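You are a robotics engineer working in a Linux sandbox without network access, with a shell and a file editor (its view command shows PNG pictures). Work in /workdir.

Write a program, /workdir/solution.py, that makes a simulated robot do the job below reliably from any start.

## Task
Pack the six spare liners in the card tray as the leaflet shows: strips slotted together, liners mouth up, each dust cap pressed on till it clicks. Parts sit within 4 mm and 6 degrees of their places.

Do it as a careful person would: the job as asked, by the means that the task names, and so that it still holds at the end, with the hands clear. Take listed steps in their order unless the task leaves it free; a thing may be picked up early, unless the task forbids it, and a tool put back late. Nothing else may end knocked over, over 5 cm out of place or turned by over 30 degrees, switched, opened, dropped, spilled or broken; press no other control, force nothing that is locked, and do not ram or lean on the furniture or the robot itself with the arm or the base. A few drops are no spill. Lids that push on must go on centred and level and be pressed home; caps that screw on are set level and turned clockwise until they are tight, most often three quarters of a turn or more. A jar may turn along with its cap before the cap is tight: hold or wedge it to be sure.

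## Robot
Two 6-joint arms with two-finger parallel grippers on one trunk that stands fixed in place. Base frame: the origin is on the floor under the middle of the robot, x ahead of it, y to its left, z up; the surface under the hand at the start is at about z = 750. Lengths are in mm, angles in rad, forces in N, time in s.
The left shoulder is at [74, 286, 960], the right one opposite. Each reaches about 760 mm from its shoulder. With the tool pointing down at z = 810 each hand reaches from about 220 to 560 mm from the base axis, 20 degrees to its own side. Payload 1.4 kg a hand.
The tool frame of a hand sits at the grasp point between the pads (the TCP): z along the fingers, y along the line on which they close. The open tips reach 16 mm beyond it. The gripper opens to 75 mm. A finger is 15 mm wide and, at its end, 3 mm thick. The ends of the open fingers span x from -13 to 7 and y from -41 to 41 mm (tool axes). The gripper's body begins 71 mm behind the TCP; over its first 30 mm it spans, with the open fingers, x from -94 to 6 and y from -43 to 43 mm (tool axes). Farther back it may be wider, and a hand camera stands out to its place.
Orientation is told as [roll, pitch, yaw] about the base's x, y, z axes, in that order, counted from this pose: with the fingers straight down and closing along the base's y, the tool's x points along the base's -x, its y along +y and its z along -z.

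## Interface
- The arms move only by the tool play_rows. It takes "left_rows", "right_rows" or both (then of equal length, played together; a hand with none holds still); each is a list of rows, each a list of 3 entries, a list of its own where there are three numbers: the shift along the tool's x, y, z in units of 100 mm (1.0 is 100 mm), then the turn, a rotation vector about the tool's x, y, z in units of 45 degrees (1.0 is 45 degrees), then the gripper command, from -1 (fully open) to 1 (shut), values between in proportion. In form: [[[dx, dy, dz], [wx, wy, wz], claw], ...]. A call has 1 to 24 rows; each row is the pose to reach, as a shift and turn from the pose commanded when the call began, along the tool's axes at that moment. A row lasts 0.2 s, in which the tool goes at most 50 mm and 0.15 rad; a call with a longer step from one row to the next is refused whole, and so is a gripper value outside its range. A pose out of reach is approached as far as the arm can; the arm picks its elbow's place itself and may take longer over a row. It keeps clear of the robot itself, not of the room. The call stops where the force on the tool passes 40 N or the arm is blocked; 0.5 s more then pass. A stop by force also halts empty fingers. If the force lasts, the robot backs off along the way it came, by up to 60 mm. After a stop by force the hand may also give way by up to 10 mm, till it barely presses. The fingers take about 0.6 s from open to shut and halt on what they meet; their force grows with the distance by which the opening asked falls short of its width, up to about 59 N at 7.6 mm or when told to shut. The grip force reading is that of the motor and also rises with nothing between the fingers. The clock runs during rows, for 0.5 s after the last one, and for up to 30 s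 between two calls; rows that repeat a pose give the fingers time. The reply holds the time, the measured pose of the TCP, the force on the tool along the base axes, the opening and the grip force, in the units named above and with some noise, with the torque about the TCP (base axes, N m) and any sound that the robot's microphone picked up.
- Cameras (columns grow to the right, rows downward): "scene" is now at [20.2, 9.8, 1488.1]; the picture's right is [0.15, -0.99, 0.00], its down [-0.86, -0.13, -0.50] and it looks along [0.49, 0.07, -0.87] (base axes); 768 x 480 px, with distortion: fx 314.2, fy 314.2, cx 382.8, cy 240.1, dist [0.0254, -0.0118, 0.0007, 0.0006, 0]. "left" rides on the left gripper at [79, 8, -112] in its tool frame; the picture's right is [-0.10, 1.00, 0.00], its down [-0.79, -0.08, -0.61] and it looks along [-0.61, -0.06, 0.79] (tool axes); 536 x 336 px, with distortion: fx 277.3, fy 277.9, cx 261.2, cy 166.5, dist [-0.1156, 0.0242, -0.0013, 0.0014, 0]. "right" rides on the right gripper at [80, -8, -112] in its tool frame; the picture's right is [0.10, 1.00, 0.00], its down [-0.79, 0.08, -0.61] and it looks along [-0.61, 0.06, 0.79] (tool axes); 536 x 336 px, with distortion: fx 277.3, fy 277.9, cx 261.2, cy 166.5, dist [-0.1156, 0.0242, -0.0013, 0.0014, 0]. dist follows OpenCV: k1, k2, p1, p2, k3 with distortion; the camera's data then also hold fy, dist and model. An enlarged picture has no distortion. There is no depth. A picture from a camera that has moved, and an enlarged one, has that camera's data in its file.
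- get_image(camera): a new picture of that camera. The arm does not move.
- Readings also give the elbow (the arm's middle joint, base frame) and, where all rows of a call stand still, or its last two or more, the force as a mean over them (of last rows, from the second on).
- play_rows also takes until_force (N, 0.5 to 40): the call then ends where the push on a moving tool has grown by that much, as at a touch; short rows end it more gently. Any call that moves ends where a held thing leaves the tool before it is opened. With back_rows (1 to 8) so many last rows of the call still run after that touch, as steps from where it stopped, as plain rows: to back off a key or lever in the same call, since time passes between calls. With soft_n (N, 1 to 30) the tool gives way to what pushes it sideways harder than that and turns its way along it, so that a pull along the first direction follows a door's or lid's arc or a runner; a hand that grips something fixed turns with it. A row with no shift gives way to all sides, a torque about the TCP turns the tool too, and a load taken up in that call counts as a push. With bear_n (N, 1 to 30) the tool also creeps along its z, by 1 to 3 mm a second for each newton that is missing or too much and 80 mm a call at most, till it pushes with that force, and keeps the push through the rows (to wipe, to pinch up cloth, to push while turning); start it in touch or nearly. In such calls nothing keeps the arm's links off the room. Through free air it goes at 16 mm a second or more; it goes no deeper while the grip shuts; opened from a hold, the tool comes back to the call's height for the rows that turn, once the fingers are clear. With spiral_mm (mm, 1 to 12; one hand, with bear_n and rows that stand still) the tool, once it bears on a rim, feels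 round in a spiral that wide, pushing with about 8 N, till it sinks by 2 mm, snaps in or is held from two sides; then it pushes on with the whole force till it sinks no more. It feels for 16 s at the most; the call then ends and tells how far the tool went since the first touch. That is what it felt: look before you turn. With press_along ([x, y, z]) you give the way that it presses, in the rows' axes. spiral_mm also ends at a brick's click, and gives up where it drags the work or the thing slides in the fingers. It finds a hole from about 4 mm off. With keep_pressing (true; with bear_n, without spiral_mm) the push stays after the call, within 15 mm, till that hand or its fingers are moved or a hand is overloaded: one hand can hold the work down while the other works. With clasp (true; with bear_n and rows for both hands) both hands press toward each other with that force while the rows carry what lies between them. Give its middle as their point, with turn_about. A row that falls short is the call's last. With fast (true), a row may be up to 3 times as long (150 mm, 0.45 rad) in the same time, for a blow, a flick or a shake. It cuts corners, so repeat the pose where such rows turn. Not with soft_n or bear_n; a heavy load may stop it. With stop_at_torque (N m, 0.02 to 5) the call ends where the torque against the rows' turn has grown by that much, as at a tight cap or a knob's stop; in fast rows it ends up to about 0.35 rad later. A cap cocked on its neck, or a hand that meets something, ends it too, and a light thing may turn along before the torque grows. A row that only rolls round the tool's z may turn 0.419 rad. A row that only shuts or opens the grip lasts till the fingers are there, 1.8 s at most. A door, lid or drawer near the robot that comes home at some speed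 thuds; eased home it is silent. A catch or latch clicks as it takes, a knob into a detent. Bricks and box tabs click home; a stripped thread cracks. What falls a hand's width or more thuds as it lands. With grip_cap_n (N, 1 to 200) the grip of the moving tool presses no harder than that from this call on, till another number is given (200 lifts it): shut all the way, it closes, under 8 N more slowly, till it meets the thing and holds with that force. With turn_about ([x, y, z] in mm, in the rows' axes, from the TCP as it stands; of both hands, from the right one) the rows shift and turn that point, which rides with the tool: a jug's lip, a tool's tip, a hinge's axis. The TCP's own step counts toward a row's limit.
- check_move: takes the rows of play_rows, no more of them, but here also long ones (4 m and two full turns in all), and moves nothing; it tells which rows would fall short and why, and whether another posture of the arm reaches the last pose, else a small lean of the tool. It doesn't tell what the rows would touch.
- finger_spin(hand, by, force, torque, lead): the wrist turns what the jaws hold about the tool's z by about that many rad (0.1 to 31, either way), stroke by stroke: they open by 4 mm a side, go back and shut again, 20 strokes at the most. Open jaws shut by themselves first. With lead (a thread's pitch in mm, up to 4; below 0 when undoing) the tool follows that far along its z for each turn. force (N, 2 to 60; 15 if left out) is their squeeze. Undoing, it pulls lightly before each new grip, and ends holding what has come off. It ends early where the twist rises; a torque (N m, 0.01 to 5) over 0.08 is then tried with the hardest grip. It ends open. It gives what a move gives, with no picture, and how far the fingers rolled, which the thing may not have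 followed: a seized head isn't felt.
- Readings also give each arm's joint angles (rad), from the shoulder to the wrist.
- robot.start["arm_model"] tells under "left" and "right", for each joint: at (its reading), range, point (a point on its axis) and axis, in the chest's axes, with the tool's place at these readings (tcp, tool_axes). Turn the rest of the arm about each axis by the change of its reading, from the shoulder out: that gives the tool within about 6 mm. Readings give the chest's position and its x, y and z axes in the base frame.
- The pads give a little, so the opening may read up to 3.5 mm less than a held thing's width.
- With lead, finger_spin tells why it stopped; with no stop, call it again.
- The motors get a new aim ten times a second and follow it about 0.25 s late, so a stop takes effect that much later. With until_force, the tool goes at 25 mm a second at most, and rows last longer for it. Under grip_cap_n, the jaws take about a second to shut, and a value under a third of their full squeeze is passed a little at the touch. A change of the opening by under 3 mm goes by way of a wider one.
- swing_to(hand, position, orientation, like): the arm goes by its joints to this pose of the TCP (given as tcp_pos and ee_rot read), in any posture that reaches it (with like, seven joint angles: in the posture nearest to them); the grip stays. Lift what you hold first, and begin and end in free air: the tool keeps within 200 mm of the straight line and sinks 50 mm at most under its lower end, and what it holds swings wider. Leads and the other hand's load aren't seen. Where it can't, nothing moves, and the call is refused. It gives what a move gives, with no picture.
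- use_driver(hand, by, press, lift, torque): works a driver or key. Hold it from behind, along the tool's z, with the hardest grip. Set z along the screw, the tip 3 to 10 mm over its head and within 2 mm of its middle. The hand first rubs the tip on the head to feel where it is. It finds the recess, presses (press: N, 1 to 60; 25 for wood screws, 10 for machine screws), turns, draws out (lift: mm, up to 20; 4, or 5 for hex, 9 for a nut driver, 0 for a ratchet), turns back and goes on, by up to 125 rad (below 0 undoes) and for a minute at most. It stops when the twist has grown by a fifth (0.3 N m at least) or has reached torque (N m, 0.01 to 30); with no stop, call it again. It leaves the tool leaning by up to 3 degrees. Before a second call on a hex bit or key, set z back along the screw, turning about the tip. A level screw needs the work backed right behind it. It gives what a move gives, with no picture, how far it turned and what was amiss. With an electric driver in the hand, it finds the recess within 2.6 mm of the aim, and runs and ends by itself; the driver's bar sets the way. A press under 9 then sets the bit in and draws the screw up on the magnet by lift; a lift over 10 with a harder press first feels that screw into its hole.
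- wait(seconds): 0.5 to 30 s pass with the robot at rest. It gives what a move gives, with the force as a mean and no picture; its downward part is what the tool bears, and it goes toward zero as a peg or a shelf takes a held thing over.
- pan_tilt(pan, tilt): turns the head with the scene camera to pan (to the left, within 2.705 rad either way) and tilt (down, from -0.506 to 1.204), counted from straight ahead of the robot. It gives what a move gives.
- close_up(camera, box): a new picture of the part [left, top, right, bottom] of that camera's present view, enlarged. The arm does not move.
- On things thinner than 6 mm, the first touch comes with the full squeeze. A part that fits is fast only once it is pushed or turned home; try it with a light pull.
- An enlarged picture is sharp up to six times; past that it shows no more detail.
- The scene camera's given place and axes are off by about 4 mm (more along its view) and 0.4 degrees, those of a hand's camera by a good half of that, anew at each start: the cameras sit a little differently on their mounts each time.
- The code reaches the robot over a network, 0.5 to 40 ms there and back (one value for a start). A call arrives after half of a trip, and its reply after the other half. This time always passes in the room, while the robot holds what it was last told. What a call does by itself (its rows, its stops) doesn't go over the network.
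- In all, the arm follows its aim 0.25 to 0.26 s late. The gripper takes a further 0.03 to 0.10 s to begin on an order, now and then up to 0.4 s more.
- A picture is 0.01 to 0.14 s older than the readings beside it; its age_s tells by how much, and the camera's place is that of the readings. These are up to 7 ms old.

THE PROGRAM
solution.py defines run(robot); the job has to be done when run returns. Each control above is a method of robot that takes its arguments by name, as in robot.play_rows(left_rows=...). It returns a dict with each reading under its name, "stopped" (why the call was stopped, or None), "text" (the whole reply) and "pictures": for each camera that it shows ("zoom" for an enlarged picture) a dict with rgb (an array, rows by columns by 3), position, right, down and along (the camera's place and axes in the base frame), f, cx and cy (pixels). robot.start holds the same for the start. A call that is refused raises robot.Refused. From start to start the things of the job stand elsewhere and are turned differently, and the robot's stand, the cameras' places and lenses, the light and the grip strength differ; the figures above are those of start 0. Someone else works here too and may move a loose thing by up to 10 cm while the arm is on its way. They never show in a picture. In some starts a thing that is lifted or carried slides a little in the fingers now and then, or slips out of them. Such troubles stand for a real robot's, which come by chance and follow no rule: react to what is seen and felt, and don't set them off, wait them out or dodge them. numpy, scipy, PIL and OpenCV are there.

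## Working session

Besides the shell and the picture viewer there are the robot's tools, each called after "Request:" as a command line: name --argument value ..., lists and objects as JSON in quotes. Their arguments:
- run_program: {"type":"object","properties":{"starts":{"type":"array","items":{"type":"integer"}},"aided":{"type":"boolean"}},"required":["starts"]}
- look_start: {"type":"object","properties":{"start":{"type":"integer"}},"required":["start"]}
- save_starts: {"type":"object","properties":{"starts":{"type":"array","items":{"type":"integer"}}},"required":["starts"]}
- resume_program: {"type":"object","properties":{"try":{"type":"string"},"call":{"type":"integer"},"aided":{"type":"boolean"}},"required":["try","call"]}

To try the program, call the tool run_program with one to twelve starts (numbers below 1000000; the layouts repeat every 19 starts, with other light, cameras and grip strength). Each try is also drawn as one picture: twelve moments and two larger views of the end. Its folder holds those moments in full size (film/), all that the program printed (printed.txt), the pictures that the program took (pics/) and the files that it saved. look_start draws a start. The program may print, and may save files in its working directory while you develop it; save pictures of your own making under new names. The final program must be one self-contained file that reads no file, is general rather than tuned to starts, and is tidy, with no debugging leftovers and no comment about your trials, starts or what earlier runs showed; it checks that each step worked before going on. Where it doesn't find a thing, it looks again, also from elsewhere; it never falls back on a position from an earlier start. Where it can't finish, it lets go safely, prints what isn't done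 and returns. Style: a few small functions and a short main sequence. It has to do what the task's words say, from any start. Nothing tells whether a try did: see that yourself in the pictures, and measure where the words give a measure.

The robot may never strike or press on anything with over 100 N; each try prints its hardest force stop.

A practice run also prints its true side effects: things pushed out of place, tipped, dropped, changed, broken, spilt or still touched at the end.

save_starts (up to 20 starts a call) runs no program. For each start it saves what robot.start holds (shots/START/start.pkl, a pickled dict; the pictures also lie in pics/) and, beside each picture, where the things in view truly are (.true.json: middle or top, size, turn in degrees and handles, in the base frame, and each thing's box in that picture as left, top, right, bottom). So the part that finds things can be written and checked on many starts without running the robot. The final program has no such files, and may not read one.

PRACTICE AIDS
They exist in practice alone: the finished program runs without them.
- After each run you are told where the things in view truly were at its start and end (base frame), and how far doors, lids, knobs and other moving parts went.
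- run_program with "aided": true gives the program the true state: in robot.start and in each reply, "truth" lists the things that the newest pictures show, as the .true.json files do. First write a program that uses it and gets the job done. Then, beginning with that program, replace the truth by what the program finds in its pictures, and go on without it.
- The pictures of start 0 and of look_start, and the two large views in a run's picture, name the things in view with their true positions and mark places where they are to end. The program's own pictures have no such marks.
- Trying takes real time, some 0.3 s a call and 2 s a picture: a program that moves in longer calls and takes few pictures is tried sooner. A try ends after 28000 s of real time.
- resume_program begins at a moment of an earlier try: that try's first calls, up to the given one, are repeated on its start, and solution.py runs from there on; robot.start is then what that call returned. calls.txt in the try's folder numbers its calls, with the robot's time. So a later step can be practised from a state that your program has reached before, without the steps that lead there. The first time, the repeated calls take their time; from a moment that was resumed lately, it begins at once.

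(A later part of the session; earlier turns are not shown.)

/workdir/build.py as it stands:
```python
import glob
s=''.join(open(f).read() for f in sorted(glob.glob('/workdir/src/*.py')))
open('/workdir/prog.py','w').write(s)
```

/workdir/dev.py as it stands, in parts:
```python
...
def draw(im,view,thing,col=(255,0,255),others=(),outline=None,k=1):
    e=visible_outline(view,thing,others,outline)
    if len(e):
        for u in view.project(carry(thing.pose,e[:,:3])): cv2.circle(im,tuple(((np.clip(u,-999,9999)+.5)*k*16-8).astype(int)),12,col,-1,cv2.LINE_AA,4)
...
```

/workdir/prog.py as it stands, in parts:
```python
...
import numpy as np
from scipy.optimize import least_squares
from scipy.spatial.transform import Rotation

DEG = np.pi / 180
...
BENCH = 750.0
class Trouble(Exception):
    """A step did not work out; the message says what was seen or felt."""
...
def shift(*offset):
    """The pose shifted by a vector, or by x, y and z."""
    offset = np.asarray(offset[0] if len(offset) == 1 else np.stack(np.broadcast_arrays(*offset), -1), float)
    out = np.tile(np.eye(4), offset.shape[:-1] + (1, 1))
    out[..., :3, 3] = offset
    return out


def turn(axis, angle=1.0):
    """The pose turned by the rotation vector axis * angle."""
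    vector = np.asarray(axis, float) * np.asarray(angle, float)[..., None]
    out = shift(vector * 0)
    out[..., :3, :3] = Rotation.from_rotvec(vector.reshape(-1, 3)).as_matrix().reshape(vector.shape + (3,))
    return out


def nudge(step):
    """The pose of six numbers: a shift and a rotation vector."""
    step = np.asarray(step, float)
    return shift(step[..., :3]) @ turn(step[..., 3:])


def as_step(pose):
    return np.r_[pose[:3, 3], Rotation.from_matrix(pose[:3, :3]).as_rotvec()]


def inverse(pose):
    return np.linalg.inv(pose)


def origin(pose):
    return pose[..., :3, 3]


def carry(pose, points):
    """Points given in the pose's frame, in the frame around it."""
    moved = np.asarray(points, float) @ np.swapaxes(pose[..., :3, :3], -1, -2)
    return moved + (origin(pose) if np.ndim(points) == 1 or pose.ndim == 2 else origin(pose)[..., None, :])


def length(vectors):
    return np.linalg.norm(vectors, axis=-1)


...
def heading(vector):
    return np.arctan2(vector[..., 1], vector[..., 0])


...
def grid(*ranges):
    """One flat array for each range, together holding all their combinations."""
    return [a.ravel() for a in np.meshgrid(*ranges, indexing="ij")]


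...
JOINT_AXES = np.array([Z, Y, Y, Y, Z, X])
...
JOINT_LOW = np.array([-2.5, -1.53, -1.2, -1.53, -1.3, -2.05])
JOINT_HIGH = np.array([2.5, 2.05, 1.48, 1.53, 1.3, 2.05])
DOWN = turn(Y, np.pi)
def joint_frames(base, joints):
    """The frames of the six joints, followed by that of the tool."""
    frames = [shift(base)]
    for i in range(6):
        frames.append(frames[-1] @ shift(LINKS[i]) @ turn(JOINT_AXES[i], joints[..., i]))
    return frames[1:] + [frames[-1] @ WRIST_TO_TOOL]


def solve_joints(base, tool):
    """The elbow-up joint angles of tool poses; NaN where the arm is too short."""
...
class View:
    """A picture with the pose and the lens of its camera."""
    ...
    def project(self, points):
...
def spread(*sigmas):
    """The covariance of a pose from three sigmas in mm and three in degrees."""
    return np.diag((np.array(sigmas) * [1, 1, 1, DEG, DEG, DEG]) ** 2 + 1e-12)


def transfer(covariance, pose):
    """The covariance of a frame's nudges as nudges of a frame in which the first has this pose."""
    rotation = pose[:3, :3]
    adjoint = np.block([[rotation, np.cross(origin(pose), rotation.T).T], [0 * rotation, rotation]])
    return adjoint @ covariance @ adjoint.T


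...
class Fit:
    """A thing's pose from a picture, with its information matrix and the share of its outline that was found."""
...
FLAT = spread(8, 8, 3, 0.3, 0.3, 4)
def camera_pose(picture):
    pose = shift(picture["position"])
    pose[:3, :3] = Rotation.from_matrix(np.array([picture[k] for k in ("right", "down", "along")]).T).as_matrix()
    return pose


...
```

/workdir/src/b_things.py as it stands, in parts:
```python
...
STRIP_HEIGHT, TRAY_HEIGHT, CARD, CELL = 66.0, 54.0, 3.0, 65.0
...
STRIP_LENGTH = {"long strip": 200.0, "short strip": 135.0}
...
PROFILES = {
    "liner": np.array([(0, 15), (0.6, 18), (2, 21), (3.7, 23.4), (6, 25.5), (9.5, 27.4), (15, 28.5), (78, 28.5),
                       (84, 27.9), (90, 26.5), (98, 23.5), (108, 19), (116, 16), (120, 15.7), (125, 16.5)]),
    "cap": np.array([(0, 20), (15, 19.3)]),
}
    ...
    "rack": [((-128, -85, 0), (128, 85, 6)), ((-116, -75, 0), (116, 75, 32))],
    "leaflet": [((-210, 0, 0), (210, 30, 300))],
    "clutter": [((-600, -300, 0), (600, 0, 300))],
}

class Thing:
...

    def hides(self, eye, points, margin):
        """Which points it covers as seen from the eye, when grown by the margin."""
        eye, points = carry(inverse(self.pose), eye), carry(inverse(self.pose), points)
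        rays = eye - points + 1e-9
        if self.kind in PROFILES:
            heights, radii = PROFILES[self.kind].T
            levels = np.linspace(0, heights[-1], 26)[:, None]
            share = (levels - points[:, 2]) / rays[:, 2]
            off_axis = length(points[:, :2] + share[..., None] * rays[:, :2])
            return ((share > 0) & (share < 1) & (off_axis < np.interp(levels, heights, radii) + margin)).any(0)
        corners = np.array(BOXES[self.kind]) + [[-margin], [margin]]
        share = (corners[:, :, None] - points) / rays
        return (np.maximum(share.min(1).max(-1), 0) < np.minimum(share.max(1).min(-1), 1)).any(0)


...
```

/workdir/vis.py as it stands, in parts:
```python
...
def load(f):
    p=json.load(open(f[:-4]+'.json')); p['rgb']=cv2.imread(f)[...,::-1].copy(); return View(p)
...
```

```bash
cd /workdir && cat > src/e_arm.py <<'E'


# ---------------------------------------------------------------- an arm

OPEN = 75.0
FRICTION = np.array([0.2, 0.7, 0.67, 0.57, 0.7, 0.47]) * DEG     # how far each joint trails its command
# What sets the true hand apart from its reading: the base's shift, the joints' offsets,
# their sag under weight and the camera's shift and turn on its mount.
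USUAL_ERRORS = np.r_[np.zeros(9), np.full(6, 0.3 * DEG), np.zeros(6)]
ERROR_SIGMAS = np.r_[7, 7, 3, np.full(6, 1.8 * DEG), np.full(6, 0.3 * DEG), np.full(3, 2.0), np.full(3, 0.25 * DEG)]
MODEL_NOISE = spread(0.7, 0.7, 0.7, 0.2, 0.2, 0.2)


def hand_spheres(opening):
    """The fingers, gripper and camera as spheres (x, y, z, radius) in the tool's frame."""
    spheres = [(x, y, -84, 19) for x in (-78, -44, -10) for y in (-28, 0, 28)]
    spheres += [(-44, 0, z, 33) for z in (-112, -140, -166)] + [(10, 0, -126, 22), (45, 0, -126, 22), (84, 0, -124, 24)]
    for z in (14, 6, -3, -14, -26, -40, -56):
        radius = np.interp(z, (-63, -15, 15), (12.5, 3.5, 1.5))
        back = np.interp(z, (-58, -38, 15), (-94, -55, -6))
        for x in np.linspace(back + radius, 6 - radius, int((6 - back) / (2 * radius + 6)) + 1):
            spheres += [(x, side * (opening / 2 + radius), z, radius) for side in (-1, 1)]
    return np.array(spheres)


def row_count(poses, stride):
    """How many rows lie between the first of these poses and each of them, at a stride in mm."""
    steps = inverse(poses[:-1]) @ poses[1:]
    turned = Rotation.from_matrix(steps[:, :3, :3]).magnitude()
    return np.r_[0, np.cumsum(np.maximum(length(origin(steps)), 330 * turned) / stride + 1e-9)]


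class Arm:
    """Moves one arm along joint paths, making up for friction and for the error of its readings."""

    def __init__(self, robot, side):
        self.robot, self.side = robot, side
        outward = 1 if side == "left" else -1
        self.base = np.array([60, 300 * outward, 960.0])
        self.parked = np.array([1.45 * outward, -0.3, 0.15, 1.1, 0, 0])
        self.read(robot.start)
        self.lead = np.zeros(6)          # command minus reading
        self.opening, self.held = OPEN, None
        picture = robot.start["pictures"][side]
        self.mount = inverse(joint_frames(self.base, self.joints)[-1]) @ camera_pose(picture)
        self.lens = View(picture, np.eye(4))
        self.errors, self.error_covariance, self.sightings = USUAL_ERRORS, np.diag(ERROR_SIGMAS ** 2), []

    def read(self, reply):
        value = lambda name: reply[f"{self.side}_{name}"]
        roll, pitch, yaw = value("ee_rot")
        self.joints = solve_joints(self.base, shift(value("tcp_pos")) @ turn(Z, yaw) @ turn(Y, pitch) @ turn(X, roll) @ DOWN)
        self.width, self.force = value("gripper_width"), np.array(value("force"))

    # ---- where the hand truly is

    def joint_errors(self, joints, errors):
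        frames = joint_frames(self.base, np.nan_to_num(joints))
        weights = [(2, origin(frames[2])), (3, origin(frames[3])), (6, carry(frames[6], (-30, 0, -110)))]
        levers = [sum(at - origin(frames[i]) for last, at in weights if i < last) for i in range(6)]
        torques = [(np.cross(Z, levers[i]) * (frames[i][..., :3, :3] @ JOINT_AXES[i])).sum(-1) / 100 for i in range(6)]
        return errors[..., 3:9] + errors[..., 9:15] * np.stack(torques, -1)

    def frames(self, joints, errors=None):
        errors = self.errors if errors is None else errors
        return joint_frames(self.base + errors[..., :3], joints + self.joint_errors(joints, errors))

    def camera(self, joints, errors):
        return self.frames(joints, errors)[-1] @ self.mount @ nudge(errors[..., 15:])

    @property
    def pose(self):
        return self.frames(self.joints)[-1]

    def joints_for(self, poses, margin=0.0):
        """The readings at which the tool truly has these poses; NaN where it can't."""
        true = solve_joints(self.base + self.errors[:3], poses)
        joints = true - self.joint_errors(true - self.errors[3:9], self.errors)
        inside = ((joints > JOINT_LOW + margin) & (joints < JOINT_HIGH - margin)).all(-1)
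        return np.where(inside[..., None], joints, np.nan)

    def camera_slopes(self, joints, frame):
        """How the errors shift and turn a frame that rides with the camera."""
        cameras = self.camera(joints, self.errors + np.vstack([0 * ERROR_SIGMAS, np.diag(ERROR_SIGMAS) * 1e-3]))
        return as_step(inverse(frame) @ cameras[1:] @ inverse(cameras[0]) @ frame).T / (ERROR_SIGMAS * 1e-3)

    def doubt(self, view, frame):
        """The covariance with which a frame may seem displaced in a view of this hand's camera."""
        slopes = self.camera_slopes(view.joints, frame)
        return slopes @ self.error_covariance @ slopes.T + transfer(MODEL_NOISE, inverse(frame) @ view.pose)

    def learn(self, view, fit, true_pose):
        """Fits the errors anew, with one more sighting of a thing whose pose is known."""
        noise = np.linalg.inv(fit.information + np.eye(6) * 1e-4) + transfer(MODEL_NOISE, inverse(fit.pose) @ view.pose)
        self.sightings.append((view.joints, inverse(view.pose) @ fit.pose, true_pose, np.linalg.inv(noise)))
        for _ in range(4):
            information = np.diag(ERROR_SIGMAS ** -2.0)
            pull = information @ (USUAL_ERRORS - self.errors)
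            for joints, seen, true, weight in self.sightings:
                seeming = self.camera(joints, self.errors) @ seen
                slopes, miss = self.camera_slopes(joints, seeming), as_step(inverse(seeming) @ true)
                information, pull = information + slopes.T @ weight @ slopes, pull + slopes.T @ weight @ miss
            self.error_covariance = np.linalg.inv(information)
            self.errors = self.errors + self.error_covariance @ pull

    def look(self, points=None):
        """A view from the hand's camera, enlarged around the points if there are any."""
        size = np.array(self.lens.rgb.shape[1::-1])
        low, high = np.zeros(2), size
        if points is not None:
            pixels = np.clip(self.lens.project(carry(inverse(self.camera(self.joints, self.errors)), points)), 0, size)
            half = size / 2 * np.clip((np.ptp(pixels, axis=0) / size).max(), 0.17, 1)
            middle = np.clip((pixels.min(0) + pixels.max(0)) / 2, half, size - half)
            low, high = np.maximum(middle - half, 0), np.minimum(middle + half, size)
        picture = self.robot.close_up(camera=self.side, box=np.r_[low, high].tolist())["pictures"]["zoom"]
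        joints = solve_joints(self.base, camera_pose(picture) @ inverse(self.mount))
        view = View(picture, self.camera(joints, self.errors))
        view.joints, view.tool = joints, self.frames(joints)[-1]
        for side in (-1, 1):
            corners = [(x, side * (self.width / 2 + y), z) for z, xs, ys in ((18, (-9, 9), (-2, 6)), (-15, (-37, 9), (-2, 11)), (-71, (-90, 9), (-2, 34)))
                       for x in xs for y in ys]
            cv2.fillConvexPoly(view.blind, cv2.convexHull(view.project(carry(view.tool, corners)).astype(np.int32)), 1)
        return view

    # ---- moving

    def play(self, commands, **options):
        """Plays rows that end at these commanded joint angles."""
        poses = joint_frames(self.base, np.vstack([self.joints + self.lead, commands]))[-1]
        steps = as_step(inverse(poses[0]) @ poses[1:])
        rows = [[(step[:3] / 100).tolist(), (step[3:] / (45 * DEG)).tolist(), 1 - 2 * self.opening / OPEN] for step in steps]
        reply = self.robot.play_rows(**{f"{self.side}_rows": rows}, **options)
        self.read(reply)
        self.lead = self.lead if reply["stopped"] else commands[-1] - self.joints
        return reply

    def follow(self, path, stride=40.0, touching=False, **options):
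        """Goes through joint angles with the commands as far ahead as friction holds the joints back."""
        path = np.vstack([self.joints, path])
        path = np.vstack([np.linspace(a, b, 2 + int(np.abs(b - a).max() / 0.02)) for a, b in zip(path, path[1:])])
        along = row_count(joint_frames(self.base, path)[-1], stride)
        ramp = np.arange(1, int(along[-1] + min(along[-1], 2)) + 2)
        pace = np.cumsum(np.minimum(np.minimum(ramp, ramp[::-1]), 3))
        stops = np.stack([np.interp(pace / pace[-1] * along[-1], along, column) for column in path.T], -1)
        leads = [np.clip(self.lead, -FRICTION, FRICTION)]
        for move in np.diff(np.vstack([self.joints, stops]), axis=0):
            leads.append(np.clip(leads[-1] + 30 * move, -FRICTION, FRICTION))
        for commands in np.array_split(stops + leads[1:], (len(stops) + 23) // 24):
            reply = self.play(commands, **options)
            if reply["stopped"] and not touching:
                raise Trouble(f"the {self.side} arm was stopped: {reply['stopped']}")
            if reply["stopped"]:
                break
        if not touching:
            self.lead = leads[-1]
        return reply

    def settle(self, pose, tolerance=0.8, tries=4):
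        """Corrects what friction left over, in free air."""
        goal = self.joints_for(pose)
        for _ in range(tries):
            miss = as_step(inverse(pose) @ self.pose)
            if length(miss[:3]) < tolerance and length(miss[3:]) < tolerance / 100:
                return
            self.follow([np.where(np.abs(goal - self.joints) > 0.05 * DEG, goal, self.joints)])

    def line_to(self, pose, stride=20.0, touching=False, **options):
        path = self.joints_for(between(self.pose, pose, np.linspace(0, 1, 9)[1:]))
        if np.isnan(path[-1]).any():
            raise Trouble(f"a pose is out of the {self.side} arm's reach")
        return self.follow(path[~np.isnan(path[:, 0])], stride, touching, **options)

    def grip(self, opening, force=200):
        self.opening = float(opening)
        return self.play(np.tile(self.joints + self.lead, (4, 1)), grip_cap_n=force)
E
python3 - <<'E'
import re
s=open('/workdir/src/a_geometry.py').read()
s=s.replace('''    return np.r_[pose[:3, 3], Rotation.from_matrix(pose[:3, :3]).as_rotvec()]
''','''    vector = Rotation.from_matrix(pose[..., :3, :3].reshape(-1, 3, 3)).as_rotvec()
    return np.concatenate([origin(pose), vector.reshape(origin(pose).shape)], -1)


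def between(start, end, share):
    """The poses on the straight way from one pose to another."""
    return start @ nudge(as_step(inverse(start) @ end) * np.asarray(share)[..., None])
''').replace('from scipy.optimize import least_squares\n','')
open('/workdir/src/a_geometry.py','w').write(s)
s=open('/workdir/src/b_things.py').read()
s=s.replace('''    "leaflet": [((-210, 0, 0), (210, 30, 300))],
    "clutter": [((-600, -300, 0), (600, 0, 300))],
''','''    "leaflet": [((-210, 0, 0), (210, 40, 300))],
    "clutter": [((-600, -300, 0), (600, 0, 260))],
    "trunk": [((-200, -130, 0), (110, 130, 900))],
''')
s=s.replace('''    def hides(self''','''    def spheres(self):
        """Its rough shape as spheres (x, y, z, radius)."""
        if self.kind in STRIP_LENGTH:
            x, z = grid(np.linspace(-0.5, 0.5, 9) * STRIP_LENGTH[self.kind], [2, STRIP_HEIGHT])
            shape = np.c_[x, 0 * x, z, 0 * x + 2]
        elif self.kind == "liner":
            shape = np.array([(0, 0, 26, 28.5), (0, 0, 53, 28.5), (0, 0, 80, 28.5), (0, 0, 112, 18)])
        else:
            shape = np.array([(x, y, 7.5, 9) for x, y in ((11, 0), (-11, 0), (0, 11), (0, -11))])
        return np.c_[carry(self.pose, shape[:, :3]), shape[:, 3]]

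    def hides(self''')
open('/workdir/src/b_things.py','w').write(s)
E
cat > src/f_plan.py <<'E'


# ---------------------------------------------------------------- keeping clear

# The links as spheres: the joint that carries each, its place in that joint's frame, its radius.
LINK_SPHERES = [(1, (0, 0, 170), 42), (2, (0, 0, 0), 50), (2, (65, 0, 60), 40), (2, (125, 0, 60), 38),
                (2, (185, 0, 60), 38), (3, (0, 0, 0), 45), (3, (74, 0, 55), 42)]
FAR = 60.0


def room_around(centres, radii, things):
    """For each set of spheres, its least distance from the things, up to FAR."""
    room = np.full(centres.shape[:-1], FAR)
    for thing in things:
        near = np.ones(room.shape, bool)
        if thing.kind in PROFILES:
            near = np.abs(centres - origin(thing.pose)).max(-1) < PROFILES[thing.kind][-1, 0] + 30 + radii + FAR
        room[near] = np.minimum(room[near], thing.distance(centres[near]) - np.broadcast_to(radii, room.shape)[near])
    return room.min(-1)


def clearance(arm, joints, things, opening, held=None):
    """The least room around the arm at each row of joint angles; far below zero where it can't get there."""
    valid = ~np.isnan(joints[..., 0])
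    room = np.full(valid.shape, -99.0)
    if valid.any():
        frames = arm.frames(joints[valid])
        hand = np.vstack([hand_spheres(opening)] + ([held.spheres()] if held else []))
        links = np.stack([carry(frames[joint], at) for joint, at, _ in LINK_SPHERES], 1)
        centres = np.concatenate([carry(frames[-1], hand[:, :3]), links], 1)
        radii = np.r_[hand[:, 3], [radius for _, _, radius in LINK_SPHERES]]
        above_bench = centres[..., 2] - radii - BENCH
        above_bench[(radii < 10) & (above_bench > 0)] = FAR       # the fingers may come close
        room[valid] = np.minimum(room_around(centres, radii, things), above_bench.min(-1))
    return room


def plan_route(arm, goal, things):
    """Joint angles to pass on the way to the goal: the shortest of many routes that keeps well clear."""
    random = np.random.default_rng(0)
    ends = np.array([arm.joints, goal])
    end_room = clearance(arm, ends, things, arm.width, arm.held)
    end_places = origin(arm.frames(ends)[-1])
    for wanted, scatter in ((45, 0.0), (45, 0.2), (25, 0.3), (10, 0.5)):
        heights = random.uniform(0, 1, (60, 2, 1)) ** 2
        heights[0] = 0
        raised = ends + heights * [0, -0.7, 0, 0.2, 0, 0] + random.normal(0, scatter, (60, 2, 6))
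        corners = np.insert(np.tile(ends, (60, 1, 1)), [1, 1], np.clip(raised, JOINT_LOW + 0.03, JOINT_HIGH - 0.03), 1)
        routes = np.concatenate([np.linspace(corners[:, i], corners[:, i + 1], count, axis=1) for i, count in enumerate((10, 36, 10))], 1)
        places = origin(arm.frames(routes)[-1])
        for i in np.argsort(length(np.diff(places, axis=1)).sum(1)):
            needed = np.minimum(wanted, (end_room - 1 + 0.12 * length(places[i, :, None] - end_places)).min(1))
            high_enough = places[i, :, 2].min() > min(BENCH + 130, end_places[:, 2].min() - 3)
            if high_enough and (clearance(arm, routes[i], things, arm.width, arm.held) >= needed).all():
                return corners[i, 1:]
    raise Trouble(f"no clear route for the {arm.side} arm")


def viewpoints(arm, target, things, count):
    """Postures, as unlike one another as can be, from which the hand's camera faces a point."""
    azimuth, slant, roll, distance = grid(np.arange(-90, 91, 15) * DEG, np.arange(10, 56, 15) * DEG,
                                          np.arange(-75, 76, 25) * DEG, (290, 350))
    cameras = (shift(target) @ turn(Z, heading(target - arm.base) + azimuth) @ turn(Y, np.pi - slant)
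               @ shift(0, 0, -distance) @ turn(Z, np.pi / 2 + roll) @ turn(X, 10 * DEG))
    joints = arm.joints_for(cameras @ inverse(arm.mount), 0.12)
    joints = joints[(clearance(arm, joints, things, OPEN) > 45) & (origin(cameras @ inverse(arm.mount))[:, 2] > BENCH + 150)]
    if not len(joints):
        return []
    chosen = [joints[length(joints - joints.mean(0)).argmin()]]
    while len(chosen) < count:
        unlike = length((joints[:, None] - chosen) * [2, 2, 2, 1.5, 1, 0.5]).min(1)
        chosen.append(joints[unlike.argmax()])
    return chosen
E
cat > harness.py <<'E'
"""dev helpers used inside runs"""
import sys,os,pickle,time,traceback; sys.path.insert(0,'/workdir')
import prog; from prog import *
from dev import draw
np.set_printoptions(precision=1,suppress=True,linewidth=190)
def log(*a):
    with open('log.txt','a') as f: print(*a,file=f)
def st(p):
    s=as_step(p); return np.r_[s[:3],s[3:]/DEG].round(2).tolist()
KIND={'brown card tray':'tray','long card strip':'long strip','short card strip':'short strip','spare glass liner':'liner','yellow dust cap':'cap'}
def truth_things(T):
    return [Thing(KIND[t['name']],shift(t['centre'][0],t['centre'][1],t['foot_top_z'][0])@turn(Z,t['yaw']*DEG)) for t in T if t['name'] in KIND]
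def brief(T,name): return [(t['centre'],t['yaw'],t['tilt']) for t in T if name in t['name']]
N=[0]
def keep(name,view,things=(),others=(),**k):
    N[0]+=1; os.makedirs('k',exist_ok=True); f=f'k/{N[0]:03d}_{name}'
    im=view.rgb[...,::-1].copy(); im[cv2.morphologyEx(view.blind,cv2.MORPH_GRADIENT,np.ones((2,2),np.uint8))>0]=(255,255,0)
    for t in things: draw(im,view,t,others=[o for o in others if o is not t])
    cv2.imwrite(f+'.jpg',im,[1,92])
    pickle.dump(dict(pic=dict(rgb=view.rgb,f=view.focal[0],cx=view.centre[0],cy=view.centre[1]),pose=view.pose,blind=np.packbits(view.blind),tool=getattr(view,'tool',None),joints=getattr(view,'joints',None),things=things,others=others,**k),open(f+'.pkl','wb'))
    return f
def scene_zoom(robot,p,w=150):
    pic=robot.get_image(camera='scene')['pictures']['scene'] if not hasattr(scene_zoom,'v') else None
    if pic: scene_zoom.v=View(pic,camera_pose(pic))
    u,v=scene_zoom.v.project(p); h=w*480/768
    return robot.close_up(camera='scene',box=[u-w/2,v-h/2,u+w/2,v+h/2])
def setup(robot,sides=('left','right'),n=7):
    arms={s:Arm(robot,s) for s in ('left','right')}
    for a in arms.values(): a.follow([np.r_[a.joints[0],a.parked[1:]],a.parked])
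    robot.pan_tilt(pan=0.0,tilt=0.95)
    r=robot.get_image(camera='scene'); things=truth_things(r['truth']); tray=[t for t in things if t.kind=='tray'][0]
    z=scene_zoom(robot,origin(tray.pose)+Z*25,200)['pictures']['zoom']; f=Fit(View(z,camera_pose(z)),tray,FLAT)
    tray.pose=shift(origin(tray.pose))@turn(Z,heading(f.pose[:3,0]))
    for s in sides:
        a=arms[s]
        for q in viewpoints(a,origin(tray.pose)+Z*40,things,n):
            t0=time.time(); a.follow(plan_route(a,q,things)); t1=time.time(); v=a.look(); t2=time.time(); f=Fit(v,tray,a.doubt(v,tray.pose)*2,[t for t in things if t is not tray])
            log('cal',s,((a.joints-q)/DEG).round(2).tolist(),st(inverse(tray.pose)@f.pose),round(f.support,2),f.count,keep('cal',v,[Thing('tray',f.pose)]),np.diff([t0,t1,t2,time.time()]))
            if f.support>0.6: a.learn(v,f,tray.pose)
        log('errors',a.errors[:3],a.errors[3:15]/DEG,a.errors[15:18],a.errors[18:]/DEG)
        for j,seen,true,w in a.sightings: log('  res',st(inverse(true)@a.camera(j,a.errors)@seen))
        if s!=sides[-1]: a.follow(plan_route(a,a.parked,things))
    return arms,things,tray
E
cat > solution.py <<'E'
import sys; sys.path.insert(0,'/workdir')
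from harness import *
def run(robot):
    arms,things,tray=setup(robot)
    a=arms['right']; q=viewpoints(a,origin(tray.pose)+Z*40,things,1)[0]; a.follow(plan_route(a,q,things)); P=a.frames(q)[-1]
    rng=np.random.default_rng(1)
    for k in range(6):
        d=rng.choice([-1,1],6) if k%2==0 else -d
        a.follow([q+d*0.05]); a.follow([q],10)
        for i in range(4):
            log('settle',k,i,((a.joints-q)/DEG).round(2).tolist(),st(inverse(P)@a.pose))
            if i<3: a.settle(P,0.1,1)
        v=a.look(); f=Fit(v,tray,a.doubt(v,tray.pose)*2); log('  seen',d,st(inverse(tray.pose)@f.pose),'creep',((v.joints-a.joints)/DEG).round(2).tolist())
E
python3 build.py && python3 - <<'E'
import sys; sys.path.insert(0,'/workdir')
from harness import *
import json
class R: pass
for s in (0,2,9):
    r=R(); r.start=pickle.load(open(f'shots/{s}/start.pkl','rb'))
    T=truth_things(pickle.load(open('runs/005_start2/truth.pkl','rb')))
    for side in ('left','right'):
        a=Arm(r,side); t0=time.time(); Q=viewpoints(a,origin(T[0].pose)+Z*40,T,7); t1=time.time(); a.joints=a.parked; c=plan_route(a,Q[0],T); print(origin(a.pose),len(Q),t1-t0,time.time()-t1)
print(np.array(Q),c,len(hand_spheres(75)))
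E
```

```text
[  93.3  574.7 1073.5] 7 0.032532453536987305 0.02550816535949707
[  93.3 -574.7 1073.5] 7 0.01920938491821289 0.025606155395507812
[  93.3  574.7 1073.5] 7 0.031133413314819336 0.025254487991333008
[  93.3 -574.7 1073.5] 7 0.018865346908569336 0.02482151985168457
[  93.3  574.7 1073.5] 7 0.03128933906555176 0.025336027145385742
[  93.3 -574.7 1073.5] 7 0.019344568252563477 0.02582240104675293
[[ 0.7  0.6 -0.4  0.8 -0.5 -1.1]
 [ 0.5  0.4  0.5 -0.1  0.7  1.4]
 [ 0.6  1.  -1.1  1.3  0.6  1.6]
 [ 0.8  0.4  0.4 -0.1 -0.7 -1.2]
 [ 0.6  0.6 -0.4  0.7  0.7  1.8]
 [ 0.9  0.9 -1.   1.3 -0.8 -1.2]
 [ 0.4  0.6  0.1  0.4  1.   0.9]] [[-1.4 -0.3  0.1  1.1  0.   0. ]
 [ 0.7  0.6 -0.4  0.8 -0.5 -1.1]
 [ 0.7  0.6 -0.4  0.8 -0.5 -1.1]] 57
```

Request:
run_program --starts '[3,9]' --aided true

```text
start 3: the program ran to its end; ended at 139 s after 82 calls; force stops 0; side effects: none; picture: runs/010_start3/film.png
truly, at the start (base frame, mm): brown card tray middle [446.0, 33.0, 777.0], turned -89.0 degrees; long card strip middle [560.0, -220.0, 789.0], turned -90.0 degrees; short card strip middle [470.0, -220.0, 789.0], turned -90.0 degrees; short card strip middle [515.0, -220.0, 789.0], turned -90.0 degrees; spare glass liner middle [290.0, 510.0, 812.0], turned 161.0 degrees; spare glass liner middle [291.0, 37.0, 812.0], turned 177.0 degrees; spare glass liner middle [302.0, 342.0, 812.0], turned -174.0 degrees; spare glass liner middle [318.0, 224.0, 812.0], turned -145.0 degrees; spare glass liner middle [698.0, 388.0, 812.0], turned -136.0 degrees; spare glass liner middle [586.0, 70.0, 812.0], turned -116.0 degrees; yellow dust cap middle [267.0, -46.0, 758.0], turned -11.0 degrees; yellow dust cap middle [447.0, -374.0, 758.0], turned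 19.0 degrees; yellow dust cap middle [333.0, -240.0, 758.0], turned -100.0 degrees; yellow dust cap middle [594.0, -74.0, 758.0], turned -48.0 degrees; yellow dust cap middle [307.0, -124.0, 758.0], turned 64.0 degrees; yellow dust cap middle [316.0, -307.0, 758.0], turned -159.0 degrees
truly, at the end (base frame, mm): brown card tray middle [446.0, 33.0, 777.0], turned -89.0 degrees; long card strip middle [560.0, -220.0, 789.0], turned -90.0 degrees; short card strip middle [470.0, -220.0, 789.0], turned -90.0 degrees; short card strip middle [515.0, -220.0, 789.0], turned -90.0 degrees; spare glass liner middle [290.0, 510.0, 812.0], turned 161.0 degrees; spare glass liner middle [291.0, 37.0, 812.0], turned 177.0 degrees; spare glass liner middle [302.0, 342.0, 812.0], turned -174.0 degrees; spare glass liner middle [318.0, 224.0, 812.0], turned -145.0 degrees; spare glass liner middle [698.0, 388.0, 812.0], turned -136.0 degrees; spare glass liner middle [586.0, 70.0, 812.0], turned -116.0 degrees; yellow dust cap middle [267.0, -46.0, 758.0], turned -11.0 degrees; yellow dust cap middle [447.0, -374.0, 758.0], turned 19.0 degrees; yellow dust cap middle [333.0, -240.0, 758.0], turned -100.0 degrees; yellow dust cap middle [594.0, -74.0, 758.0], turned -48.0 degrees; yellow dust cap middle [307.0, -124.0, 758.0], turned 64.0 degrees; yellow dust cap middle [316.0, -307.0, 758.0], turned -159.0 degrees

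start 9: the program ran to its end; ended at 123 s after 80 calls; force stops 0; side effects: none; picture: runs/010_start9/film.png
truly, at the start (base frame, mm): brown card tray middle [371.0, 138.0, 777.0], turned 90.0 degrees; long card strip middle [510.0, -170.0, 789.0], turned -90.0 degrees; short card strip middle [420.0, -170.0, 789.0], turned -90.0 degrees; short card strip middle [465.0, -170.0, 789.0], turned -90.0 degrees; spare glass liner middle [264.0, 376.0, 812.0], turned 169.0 degrees; spare glass liner middle [246.0, 163.0, 812.0], turned 75.0 degrees; spare glass liner middle [641.0, 453.0, 812.0], turned -153.0 degrees; spare glass liner middle [466.0, 390.0, 818.0], turned -90.0 degrees; spare glass liner middle [466.0, 308.0, 818.0], turned -90.0 degrees; yellow dust cap middle [325.0, -156.0, 758.0], turned 19.0 degrees; yellow dust cap middle [467.0, -15.0, 758.0], turned -54.0 degrees; yellow dust cap middle [348.0, -38.0, 758.0], turned -167.0 degrees; yellow dust cap middle [534.0, 102.0, 758.0], turned -16.0 degrees; yellow dust cap middle [323.0, -278.0, 758.0], turned -67.0 degrees; yellow dust cap middle [557.0, 25.0, 758.0], turned -163.0 degrees; leaflet middle [730.0, 110.0, 883.0], turned -97.0 degrees
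truly, at the end (base frame, mm): brown card tray middle [371.0, 138.0, 777.0], turned 90.0 degrees; long card strip middle [510.0, -170.0, 789.0], turned -90.0 degrees; short card strip middle [420.0, -170.0, 789.0], turned -90.0 degrees; short card strip middle [465.0, -170.0, 789.0], turned -90.0 degrees; spare glass liner middle [365.0, 618.0, 812.0], turned -101.0 degrees; spare glass liner middle [264.0, 376.0, 812.0], turned 169.0 degrees; spare glass liner middle [246.0, 163.0, 812.0], turned 75.0 degrees; spare glass liner middle [641.0, 453.0, 812.0], turned -153.0 degrees; spare glass liner middle [466.0, 390.0, 818.0], turned -90.0 degrees; spare glass liner middle [466.0, 308.0, 818.0], turned -90.0 degrees; yellow dust cap middle [325.0, -156.0, 758.0], turned 19.0 degrees; yellow dust cap middle [467.0, -15.0, 758.0], turned -54.0 degrees; yellow dust cap middle [348.0, -38.0, 758.0], turned -167.0 degrees; yellow dust cap middle [534.0, 102.0, 758.0], turned -16.0 degrees; yellow dust cap middle [557.0, 25.0, 758.0], turned -163.0 degrees; leaflet middle [730.0, 110.0, 883.0], turned -97.0 degrees
```

```bash
cd /workdir && cat runs/010_start3/log.txt; grep -v settle runs/010_start9/log.txt | cut -c1-150 | tail -22
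```

```text
cal left [0.35, 0.52, -3.32, 1.65, -0.32, 0.07] [10.73, -8.91, -23.11, -0.39, -1.0, 0.07] 0.98 300 k/001_cal [3.2 1.5 0.2]
cal left [-0.32, 0.14, 0.09, 0.22, 0.79, -0.44] [1.44, 2.92, 5.07, 0.87, 0.37, 0.58] 0.67 217 k/002_cal [3.  0.9 0.2]
cal left [0.32, 0.02, -0.17, -0.2, -1.22, 0.59] [-2.49, 2.7, -1.26, 0.26, 0.17, 0.54] 0.77 291 k/003_cal [6.7 0.8 0.2]
cal left [-0.03, 0.27, -0.25, 0.37, 0.6, -0.13] [-0.23, -0.49, 1.22, -0.07, -0.02, -0.06] 0.6 168 k/004_cal [6.7 1.  0.2]
cal left [-0.05, -0.18, 0.25, 0.06, -0.56, 0.3] [-1.11, -1.03, 0.28, -0.21, -0.23, 0.28] 0.83 225 k/005_cal [6.3 0.8 0.2]
cal left [0.07, 0.33, -0.27, 0.67, 0.48, -0.04] [-0.31, -1.41, -0.27, -0.86, 0.07, -0.09] 0.68 185 k/006_cal [5.4 0.8 0.2]
cal left [-0.07, -0.02, 0.64, -1.04, -0.33, -0.26] [0.3, 0.94, 2.2, 0.12, -0.31, 0.17] 0.76 281 k/007_cal [6.9 0.8 0.2]
errors [14.   4.1  1.8] [-0.5  0.3 -0.7  3.1  1.1 -0.4  0.3 -0.   0.2  0.5  0.2  0.3] [-1.5  0.6 -1. ] [0.2 0.1 0.1]
  res [0.23, -0.16, -1.8, 0.48, -0.02, -0.2]
  res [0.52, 0.22, 0.49, 0.45, -0.13, -0.01]
  res [-0.02, 0.27, -1.37, 0.06, 0.03, 0.19]
  res [0.13, -0.29, 0.7, 0.29, -0.16, -0.1]
  res [-0.4, -0.43, 0.1, 0.11, -0.11, 0.17]
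  res [-0.26, -0.89, -0.42, -0.42, 0.07, -0.13]
  res [-0.04, 0.57, 1.47, 0.08, -0.13, 0.14]
cal right [-0.25, -0.39, -1.77, 1.2, -0.7, -0.55] [13.57, -10.38, -30.11, -1.66, -3.59, 1.83] 0.98 304 k/008_cal [4.9 1.4 0.2]
cal right [0.22, 0.12, 0.29, -0.24, -0.46, 0.41] [-0.5, 0.96, 1.42, -0.09, 0.28, -0.95] 0.9 279 k/009_cal [2.5 1.3 0.2]
cal right [-0.01, 0.61, -1.01, 0.33, 0.71, -0.29] [0.34, 4.25, 0.72, 0.26, 0.15, -0.52] 0.82 257 k/010_cal [7.  1.  0.1]
cal right [0.14, -1.07, 2.24, -1.06, -0.41, 0.46] [-0.49, -3.62, 2.38, -0.37, 0.17, 0.32] 0.76 307 k/011_cal [2.2 1.3 0.2]
cal right [0.09, 0.23, 0.14, -0.38, -0.06, 0.1] [-1.11, -1.44, 1.53, -0.09, 0.12, 0.06] 0.96 293 k/012_cal [5.2 1.5 0.2]
cal right [-0.06, -0.88, 0.88, -0.65, -0.1, -0.15] [-0.81, -1.28, 1.66, -0.0, 0.0, 0.35] 0.67 212 k/013_cal [1.7 0.9 0.2]
cal right [0.32, 0.52, -0.24, 0.39, -0.12, 0.18] [-1.44, -1.41, -0.35, -0.24, 0.36, -0.29] 0.85 277 k/014_cal [5.4 1.  0.2]
errors [0.1 0.9 1.8] [-0.9 -1.  -0.   0.1  2.1  0.7  0.3  0.1  0.1  0.5  0.5  0.3] [ 0.3 -0.  -0.9] [ 0.2 -0.2 -0.1]
  res [-0.15, -0.61, -1.51, -0.28, 0.08, 0.3]
  res [0.9, 1.03, 0.79, -0.01, 0.03, -0.5]
  res [-0.13, 2.67, 0.02, 0.21, 0.16, -0.32]
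  res [0.11, -1.35, 0.06, -0.45, 0.14, 0.17]
  res [-0.28, -0.77, 0.62, -0.11, 0.07, 0.01]
  res [-0.66, -1.03, 0.75, -0.02, 0.05, 0.31]
  res [-1.05, -0.62, -0.26, -0.14, 0.27, -0.14]
settle 0 0 [-0.06, 0.15, -0.54, -0.26, 0.36, 0.16] [-3.12, -0.89, -0.63, -0.09, -0.69, 0.43]
settle 0 1 [0.04, -0.09, 0.53, 0.24, -0.41, -0.59] [3.07, 0.35, 0.9, 0.12, 0.73, -0.85]
settle 0 2 [0.1, 0.01, -0.06, -0.27, 0.25, 0.4] [-1.84, 0.94, -0.07, -0.09, -0.39, 0.4]
settle 0 3 [-0.17, 0.04, -0.07, 0.37, -0.43, -0.12] [2.16, -1.63, -0.09, 0.23, 0.51, -0.07]
  seen [-1  1  1  1 -1 -1] [0.43, -0.45, -0.1, -0.13, 0.11, 0.07] creep [-0.14, -0.25, 0.39, -0.18, 0.04, -0.08]
settle 1 0 [0.05, -0.19, 0.61, 0.38, -0.08, -0.11] [3.54, 1.89, 0.65, -0.23, 0.7, -0.41]
settle 1 1 [-0.01, 0.35, -1.04, -0.33, 0.39, 0.51] [-5.42, -1.45, -1.32, 0.04, -1.02, 0.83]
settle 1 2 [0.02, -0.16, 0.85, 0.15, -0.46, -0.43] [4.04, 0.93, 1.71, 0.09, 0.89, -0.72]
settle 1 3 [-0.07, -0.03, -0.37, -0.26, 0.47, 0.05] [-2.48, -0.57, -0.97, -0.18, -0.73, 0.32]
  seen [ 1 -1 -1 -1  1  1] [-1.32, 1.22, 0.49, -0.02, 0.41, -0.07] creep [-0.21, -0.29, 0.53, -0.35, 0.08, -0.13]
settle 2 0 [0.09, 0.14, 0.62, -0.04, -0.28, -0.1] [1.95, 1.58, 2.66, -0.01, 0.7, -0.41]
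settle 2 1 [-0.03, 0.11, -0.7, 0.47, 0.51, 0.26] [-1.3, 0.26, -1.92, -0.42, -0.3, 0.32]
settle 2 2 [-0.1, -0.33, 0.52, -0.57, -0.27, -0.37] [0.6, -1.39, 0.45, 0.38, -0.18, -0.16]
settle 2 3 [0.09, 0.07, -0.61, 0.72, 0.17, 0.47] [-0.06, 0.64, -2.35, -0.21, 0.06, 0.32]
  seen [ 1  1 -1 -1  1 -1] [-1.72, -0.06, 0.41, -0.06, 0.36, 0.1] creep [-0.14, -0.35, 0.54, -0.31, 0.05, -0.18]
settle 3 0 [-0.06, 0.41, -0.67, -0.03, 0.11, -0.09] [-2.57, -1.28, 0.13, 0.01, -0.27, 0.06]
settle 3 1 [-0.03, 0.03, 0.58, 0.22, -0.18, 0.09] [3.15, 1.48, 2.0, -0.17, 0.79, -0.14]
settle 3 2 [0.04, -0.19, -0.28, -0.22, 0.53, -0.48] [-2.45, -0.22, -1.81, -0.2, -0.82, -0.31]
settle 3 3 [-0.01, -0.28, 0.21, 0.32, -0.43, 0.34] [2.56, -0.39, -1.17, 0.3, 0.39, 0.27]
  seen [-1 -1  1  1 -1  1] [-1.92, -0.0, 0.34, -0.0, 0.3, 0.21] creep [-0.17, -0.16, 0.3, -0.19, 0.01, -0.11]
settle 4 0 [0.08, 0.35, 0.32, 0.16, -0.33, 0.25] [1.59, 1.5, 2.63, -0.01, 0.81, -0.09]
settle 4 1 [-0.17, 0.13, -0.52, -0.09, 0.5, -0.04] [-2.19, -0.91, -0.5, -0.3, -0.56, 0.27]
settle 4 2 [0.04, -0.2, 0.24, 0.32, -0.45, -0.2] [2.48, -0.36, -0.75, 0.28, 0.47, -0.35]
settle 4 3 [0.08, -0.07, -0.23, -0.12, 0.53, 0.29] [-2.1, 1.02, -1.11, -0.3, -0.59, 0.35]
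  seen [-1  1 -1 -1  1  1] [-2.69, -0.72, 0.2, -0.11, 0.35, 0.24] creep [-0.14, -0.23, 0.43, -0.29, 0.01, -0.05]
settle 5 0 [0.28, -0.03, -0.23, 0.01, 0.26, -0.13] [-2.01, 1.23, -1.44, -0.1, -0.39, -0.32]
settle 5 1 [-0.16, 0.02, 0.73, -0.35, -0.22, -0.19] [2.09, 0.19, 3.11, 0.02, 0.47, -0.17]
settle 5 2 [0.13, 0.08, -0.03, 0.28, 0.1, 0.45] [0.29, 1.71, -0.1, -0.2, 0.2, 0.22]
settle 5 3 [-0.1, -0.13, -0.75, -0.19, -0.15, -0.34] [-2.62, -3.82, -3.06, 0.54, -0.81, 0.1]
  seen [ 1 -1  1  1 -1 -1] [-1.0, 1.32, 0.53, 0.11, 0.29, 0.15] creep [-0.13, -0.28, 0.53, -0.35, -0.02, -0.07]
  res [1.14, -0.7, -0.31, -0.07, -0.09, 0.15]
cal right [-0.41, 0.23, -3.17, 1.96, -0.55, -0.27] [3.24, 15.69, -29.05, 1.43, 1.67, 3.62] 0.97 277 k/008_cal [5.2 0.8 0.2]
cal right [0.16, 0.74, 0.4, -1.19, 0.29, 0.27] [-1.07, 1.24, 4.7, -1.64, -0.65, -1.81] 0.72 227 k/009_cal [5.4 0.9 0.2]
cal right [-0.02, 0.1, -0.37, 0.05, -0.6, -0.36] [3.12, -2.26, 2.38, 0.1, -0.21, -0.18] 0.86 259 k/010_cal [6.1 1.  0.2]
cal right [-0.17, -0.02, -0.14, -0.54, 0.45, 0.22] [-0.52, 0.29, -0.87, 0.24, 0.01, -0.26] 0.69 233 k/011_cal [6.1 0.8 0.2]
cal right [0.12, -0.22, 0.38, -0.04, -0.17, -0.1] [0.06, -0.47, 2.74, -0.26, -0.38, 0.16] 0.74 239 k/012_cal [1.4 1.3 0.2]
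cal right [-0.1, -0.06, 0.3, 0.12, -0.12, 0.2] [-2.73, -1.01, -0.6, 0.35, 0.27, -0.37] 0.9 282 k/013_cal [6.4 2.1 0.2]
cal right [-0.05, -0.02, -0.12, 0.25, -0.08, 0.31] [0.37, 2.78, 0.73, 0.37, -0.1, 0.15] 0.76 204 k/014_cal [1.5 1.4 0.2]
errors [10.7 -2.6  1. ] [-0.7 -0.1  0.6  2.6  0.9  2.7  0.3  0.  -0.   0.3  0.2  0.3] [ 3.6  1.  -0.5] [ 0.1 -0.2 -0.3]
  res [0.69, 1.25, -1.83, 0.83, -0.29, 0.54]
  res [-0.15, 0.26, 0.39, -0.14, -0.02, -0.22]
  res [1.45, -1.53, 0.2, -0.09, -0.21, -0.02]
  res [0.65, -0.1, -0.43, 0.13, -0.11, -0.11]
  res [-0.36, 0.26, 0.41, -0.1, -0.19, 0.2]
  res [-1.12, -1.07, 0.09, 0.11, 0.03, -0.27]
  res [0.41, 1.84, 0.64, 0.26, -0.1, 0.1]
  seen [-1  1  1  1 -1 -1] [-1.72, 0.27, -0.81, 0.03, 0.1, 0.06] creep [0.17, 0.13, -0.09, -0.03, -0.02, 0.18]
  seen [ 1 -1 -1 -1  1  1] [-0.35, -1.79, 1.11, -0.12, -0.23, -0.13] creep [0.16, 0.06, 0.01, 0.0, -0.03, 0.18]
  seen [ 1  1 -1 -1  1 -1] [-1.65, 0.72, -0.76, 0.13, 0.01, 0.03] creep [0.18, -0.01, 0.08, -0.07, -0.02, 0.15]
  seen [-1 -1  1  1 -1  1] [-1.12, -0.06, 0.4, -0.05, -0.02, 0.02] creep [0.17, 0.11, -0.11, 0.04, -0.04, 0.15]
  seen [-1  1 -1 -1  1  1] [0.93, 1.88, -0.05, 0.08, -0.13, 0.29] creep [0.2, 0.03, 0.07, -0.1, -0.02, 0.22]
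  seen [ 1 -1  1  1 -1 -1] [0.07, 0.42, -0.16, 0.11, -0.11, 0.09] creep [0.19, 0.13, -0.05, -0.0, 0.05, 0.19]
```

```bash
cd /workdir && ls runs/007_start3 runs/008_start3; head -c 3500 runs/008_start3/log.txt 2>/dev/null || head -c 3500 runs/008_start3/printed.txt; cat > t.py <<'E'
from dev import *
for st in (0,3,8):
  d=pickle.load(open(f'runs/006_start{st}/data.pkl','rb'))
  for side in ('left','right'):
    A=[];b=[];E=[]
    for o in d['obs']:
        s=o['side'];r=o['r']; T=shift(r[s+'_tcp_pos']); T[:3,:3]=Rotation.from_euler('xyz',r[s+'_ee_rot']).as_matrix(); T=T@DOWN
        if s==side:
            A.append(np.c_[T[:3,:3],np.eye(3)]); b.append(o['pic']['position']-origin(T))
            g=1 if s=='right' else -1
            q=(np.array(r[s+'_joint angles'])[[0,1,3,4,5,6]]-[0,0,np.pi/2,0,np.pi/2,0])*[g,1,1,1,-g,g]
            E.append(origin(joint_frames(np.array([60,-300*g,960.]),q)[-1]-T))
    A=np.vstack(A);b=np.hstack(b);x=np.linalg.lstsq(A,b,rcond=None)[0]; print(st,side,x.round(2).tolist(),np.std(A@x-b).round(2),np.mean(E,0).round(2).tolist(),np.std(E,0).round(2).tolist())
E
python3 t.py
```

```text
runs/007_start3:
calls.txt
data.pkl
film
film.png
pics
printed.txt
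solution.py

runs/008_start3:
calls.txt
film
film.png
pics
printed.txt
solution.py
Traceback (most recent call last):
  File "solution.py", line 22, in run
    robot.swing_to(hand='right',position=p.tolist(),orientation=eul(R).tolist())
    ~~~~~~~~~~~~~~^^^^^^^^^^^^^^^^^^^^^^^^^^^^^^^^^^^^^^^^^^^^^^^^^^^^^^^^^^^^^^
Refused: it found no way there; nothing moved
0 left [79.49, 7.76, -112.27, -0.14, 1.23, -0.7] 0.17 [-0.14, -0.06, -0.07] [0.25, 0.19, 0.21]
0 right [79.46, -7.82, -112.04, -0.06, 1.36, 0.38] 0.14 [-0.04, 0.08, -0.04] [0.22, 0.23, 0.26]
3 left [79.51, 7.81, -111.76, 0.81, -0.78, -0.08] 0.13 [0.05, 0.06, 0.03] [0.22, 0.25, 0.32]
3 right [79.47, -7.81, -112.05, 0.81, -0.9, 0.42] 0.14 [-0.03, -0.01, -0.03] [0.22, 0.19, 0.34]
8 left [79.54, 7.72, -112.1, 0.59, 1.08, -0.45] 0.15 [0.06, -0.03, 0.06] [0.23, 0.17, 0.29]
8 right [79.45, -7.72, -111.75, 0.57, 0.95, 0.67] 0.13 [-0.04, 0.02, 0.07] [0.28, 0.29, 0.31]
```

```bash
cd /workdir && python3 - <<'E'
s=open('/workdir/src/e_arm.py').read()
s=s.replace('''        joints = solve_joints(self.base, camera_pose(picture) @ inverse(self.mount))
        view = View(picture, self.camera(joints, self.errors))
        view.joints, view.tool = joints, self.frames(joints)[-1]
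''','''        view = View(picture, self.camera(self.joints, self.errors))
        view.joints, view.tool = self.joints, self.pose
''').replace('''        self.lens = View''','''        self.mount[:3, 3] = 79.5, 7.8 * outward, -112
        self.lens = View''')
open('/workdir/src/e_arm.py','w').write(s)
E
python3 build.py
cat > solution.py <<'E'
import sys; sys.path.insert(0,'/workdir')
from harness import *
def run(robot):
    arms={s:Arm(robot,s) for s in ('left','right')}
    for a in arms.values(): a.follow([np.r_[a.joints[0],a.parked[1:]],a.parked])
    a=arms['right']; out=[]
    for P in (shift(450,-100,900)@turn(Z,1.2)@turn(Y,-25*DEG)@DOWN,shift(380,-250,880)@turn(Y,-20*DEG)@DOWN):
        q=a.joints_for(P); a.follow([q+[0,-.4,0,0,0,0],q]); a.follow([q-0.04]); a.follow([q],10)
        c=a.joints+a.lead; rec=[]
        def go(C):
            global r
            r=a.play(np.array(C)); rec.append((np.array(C),a.joints.copy(),r['time'],a.force,r['right_ft_torque']))
        for d in [0]+[.15]*7+[0]+[-.15]*16+[0]+[.15]*16+[0]:
            c=c+d*DEG; go([c])
        for d in (-2,2,-1.5,1.5):
            for n in (1,6):
                go(np.linspace(c,c+d*DEG,n+1)[1:]); c=c+d*DEG; go([c])
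                go(np.linspace(c,c-d*DEG,n+1)[1:]); c=c-d*DEG
        out.append((q,rec))
    pickle.dump(out,open('data.pkl','wb'))
E
```

```text
(no output)
```

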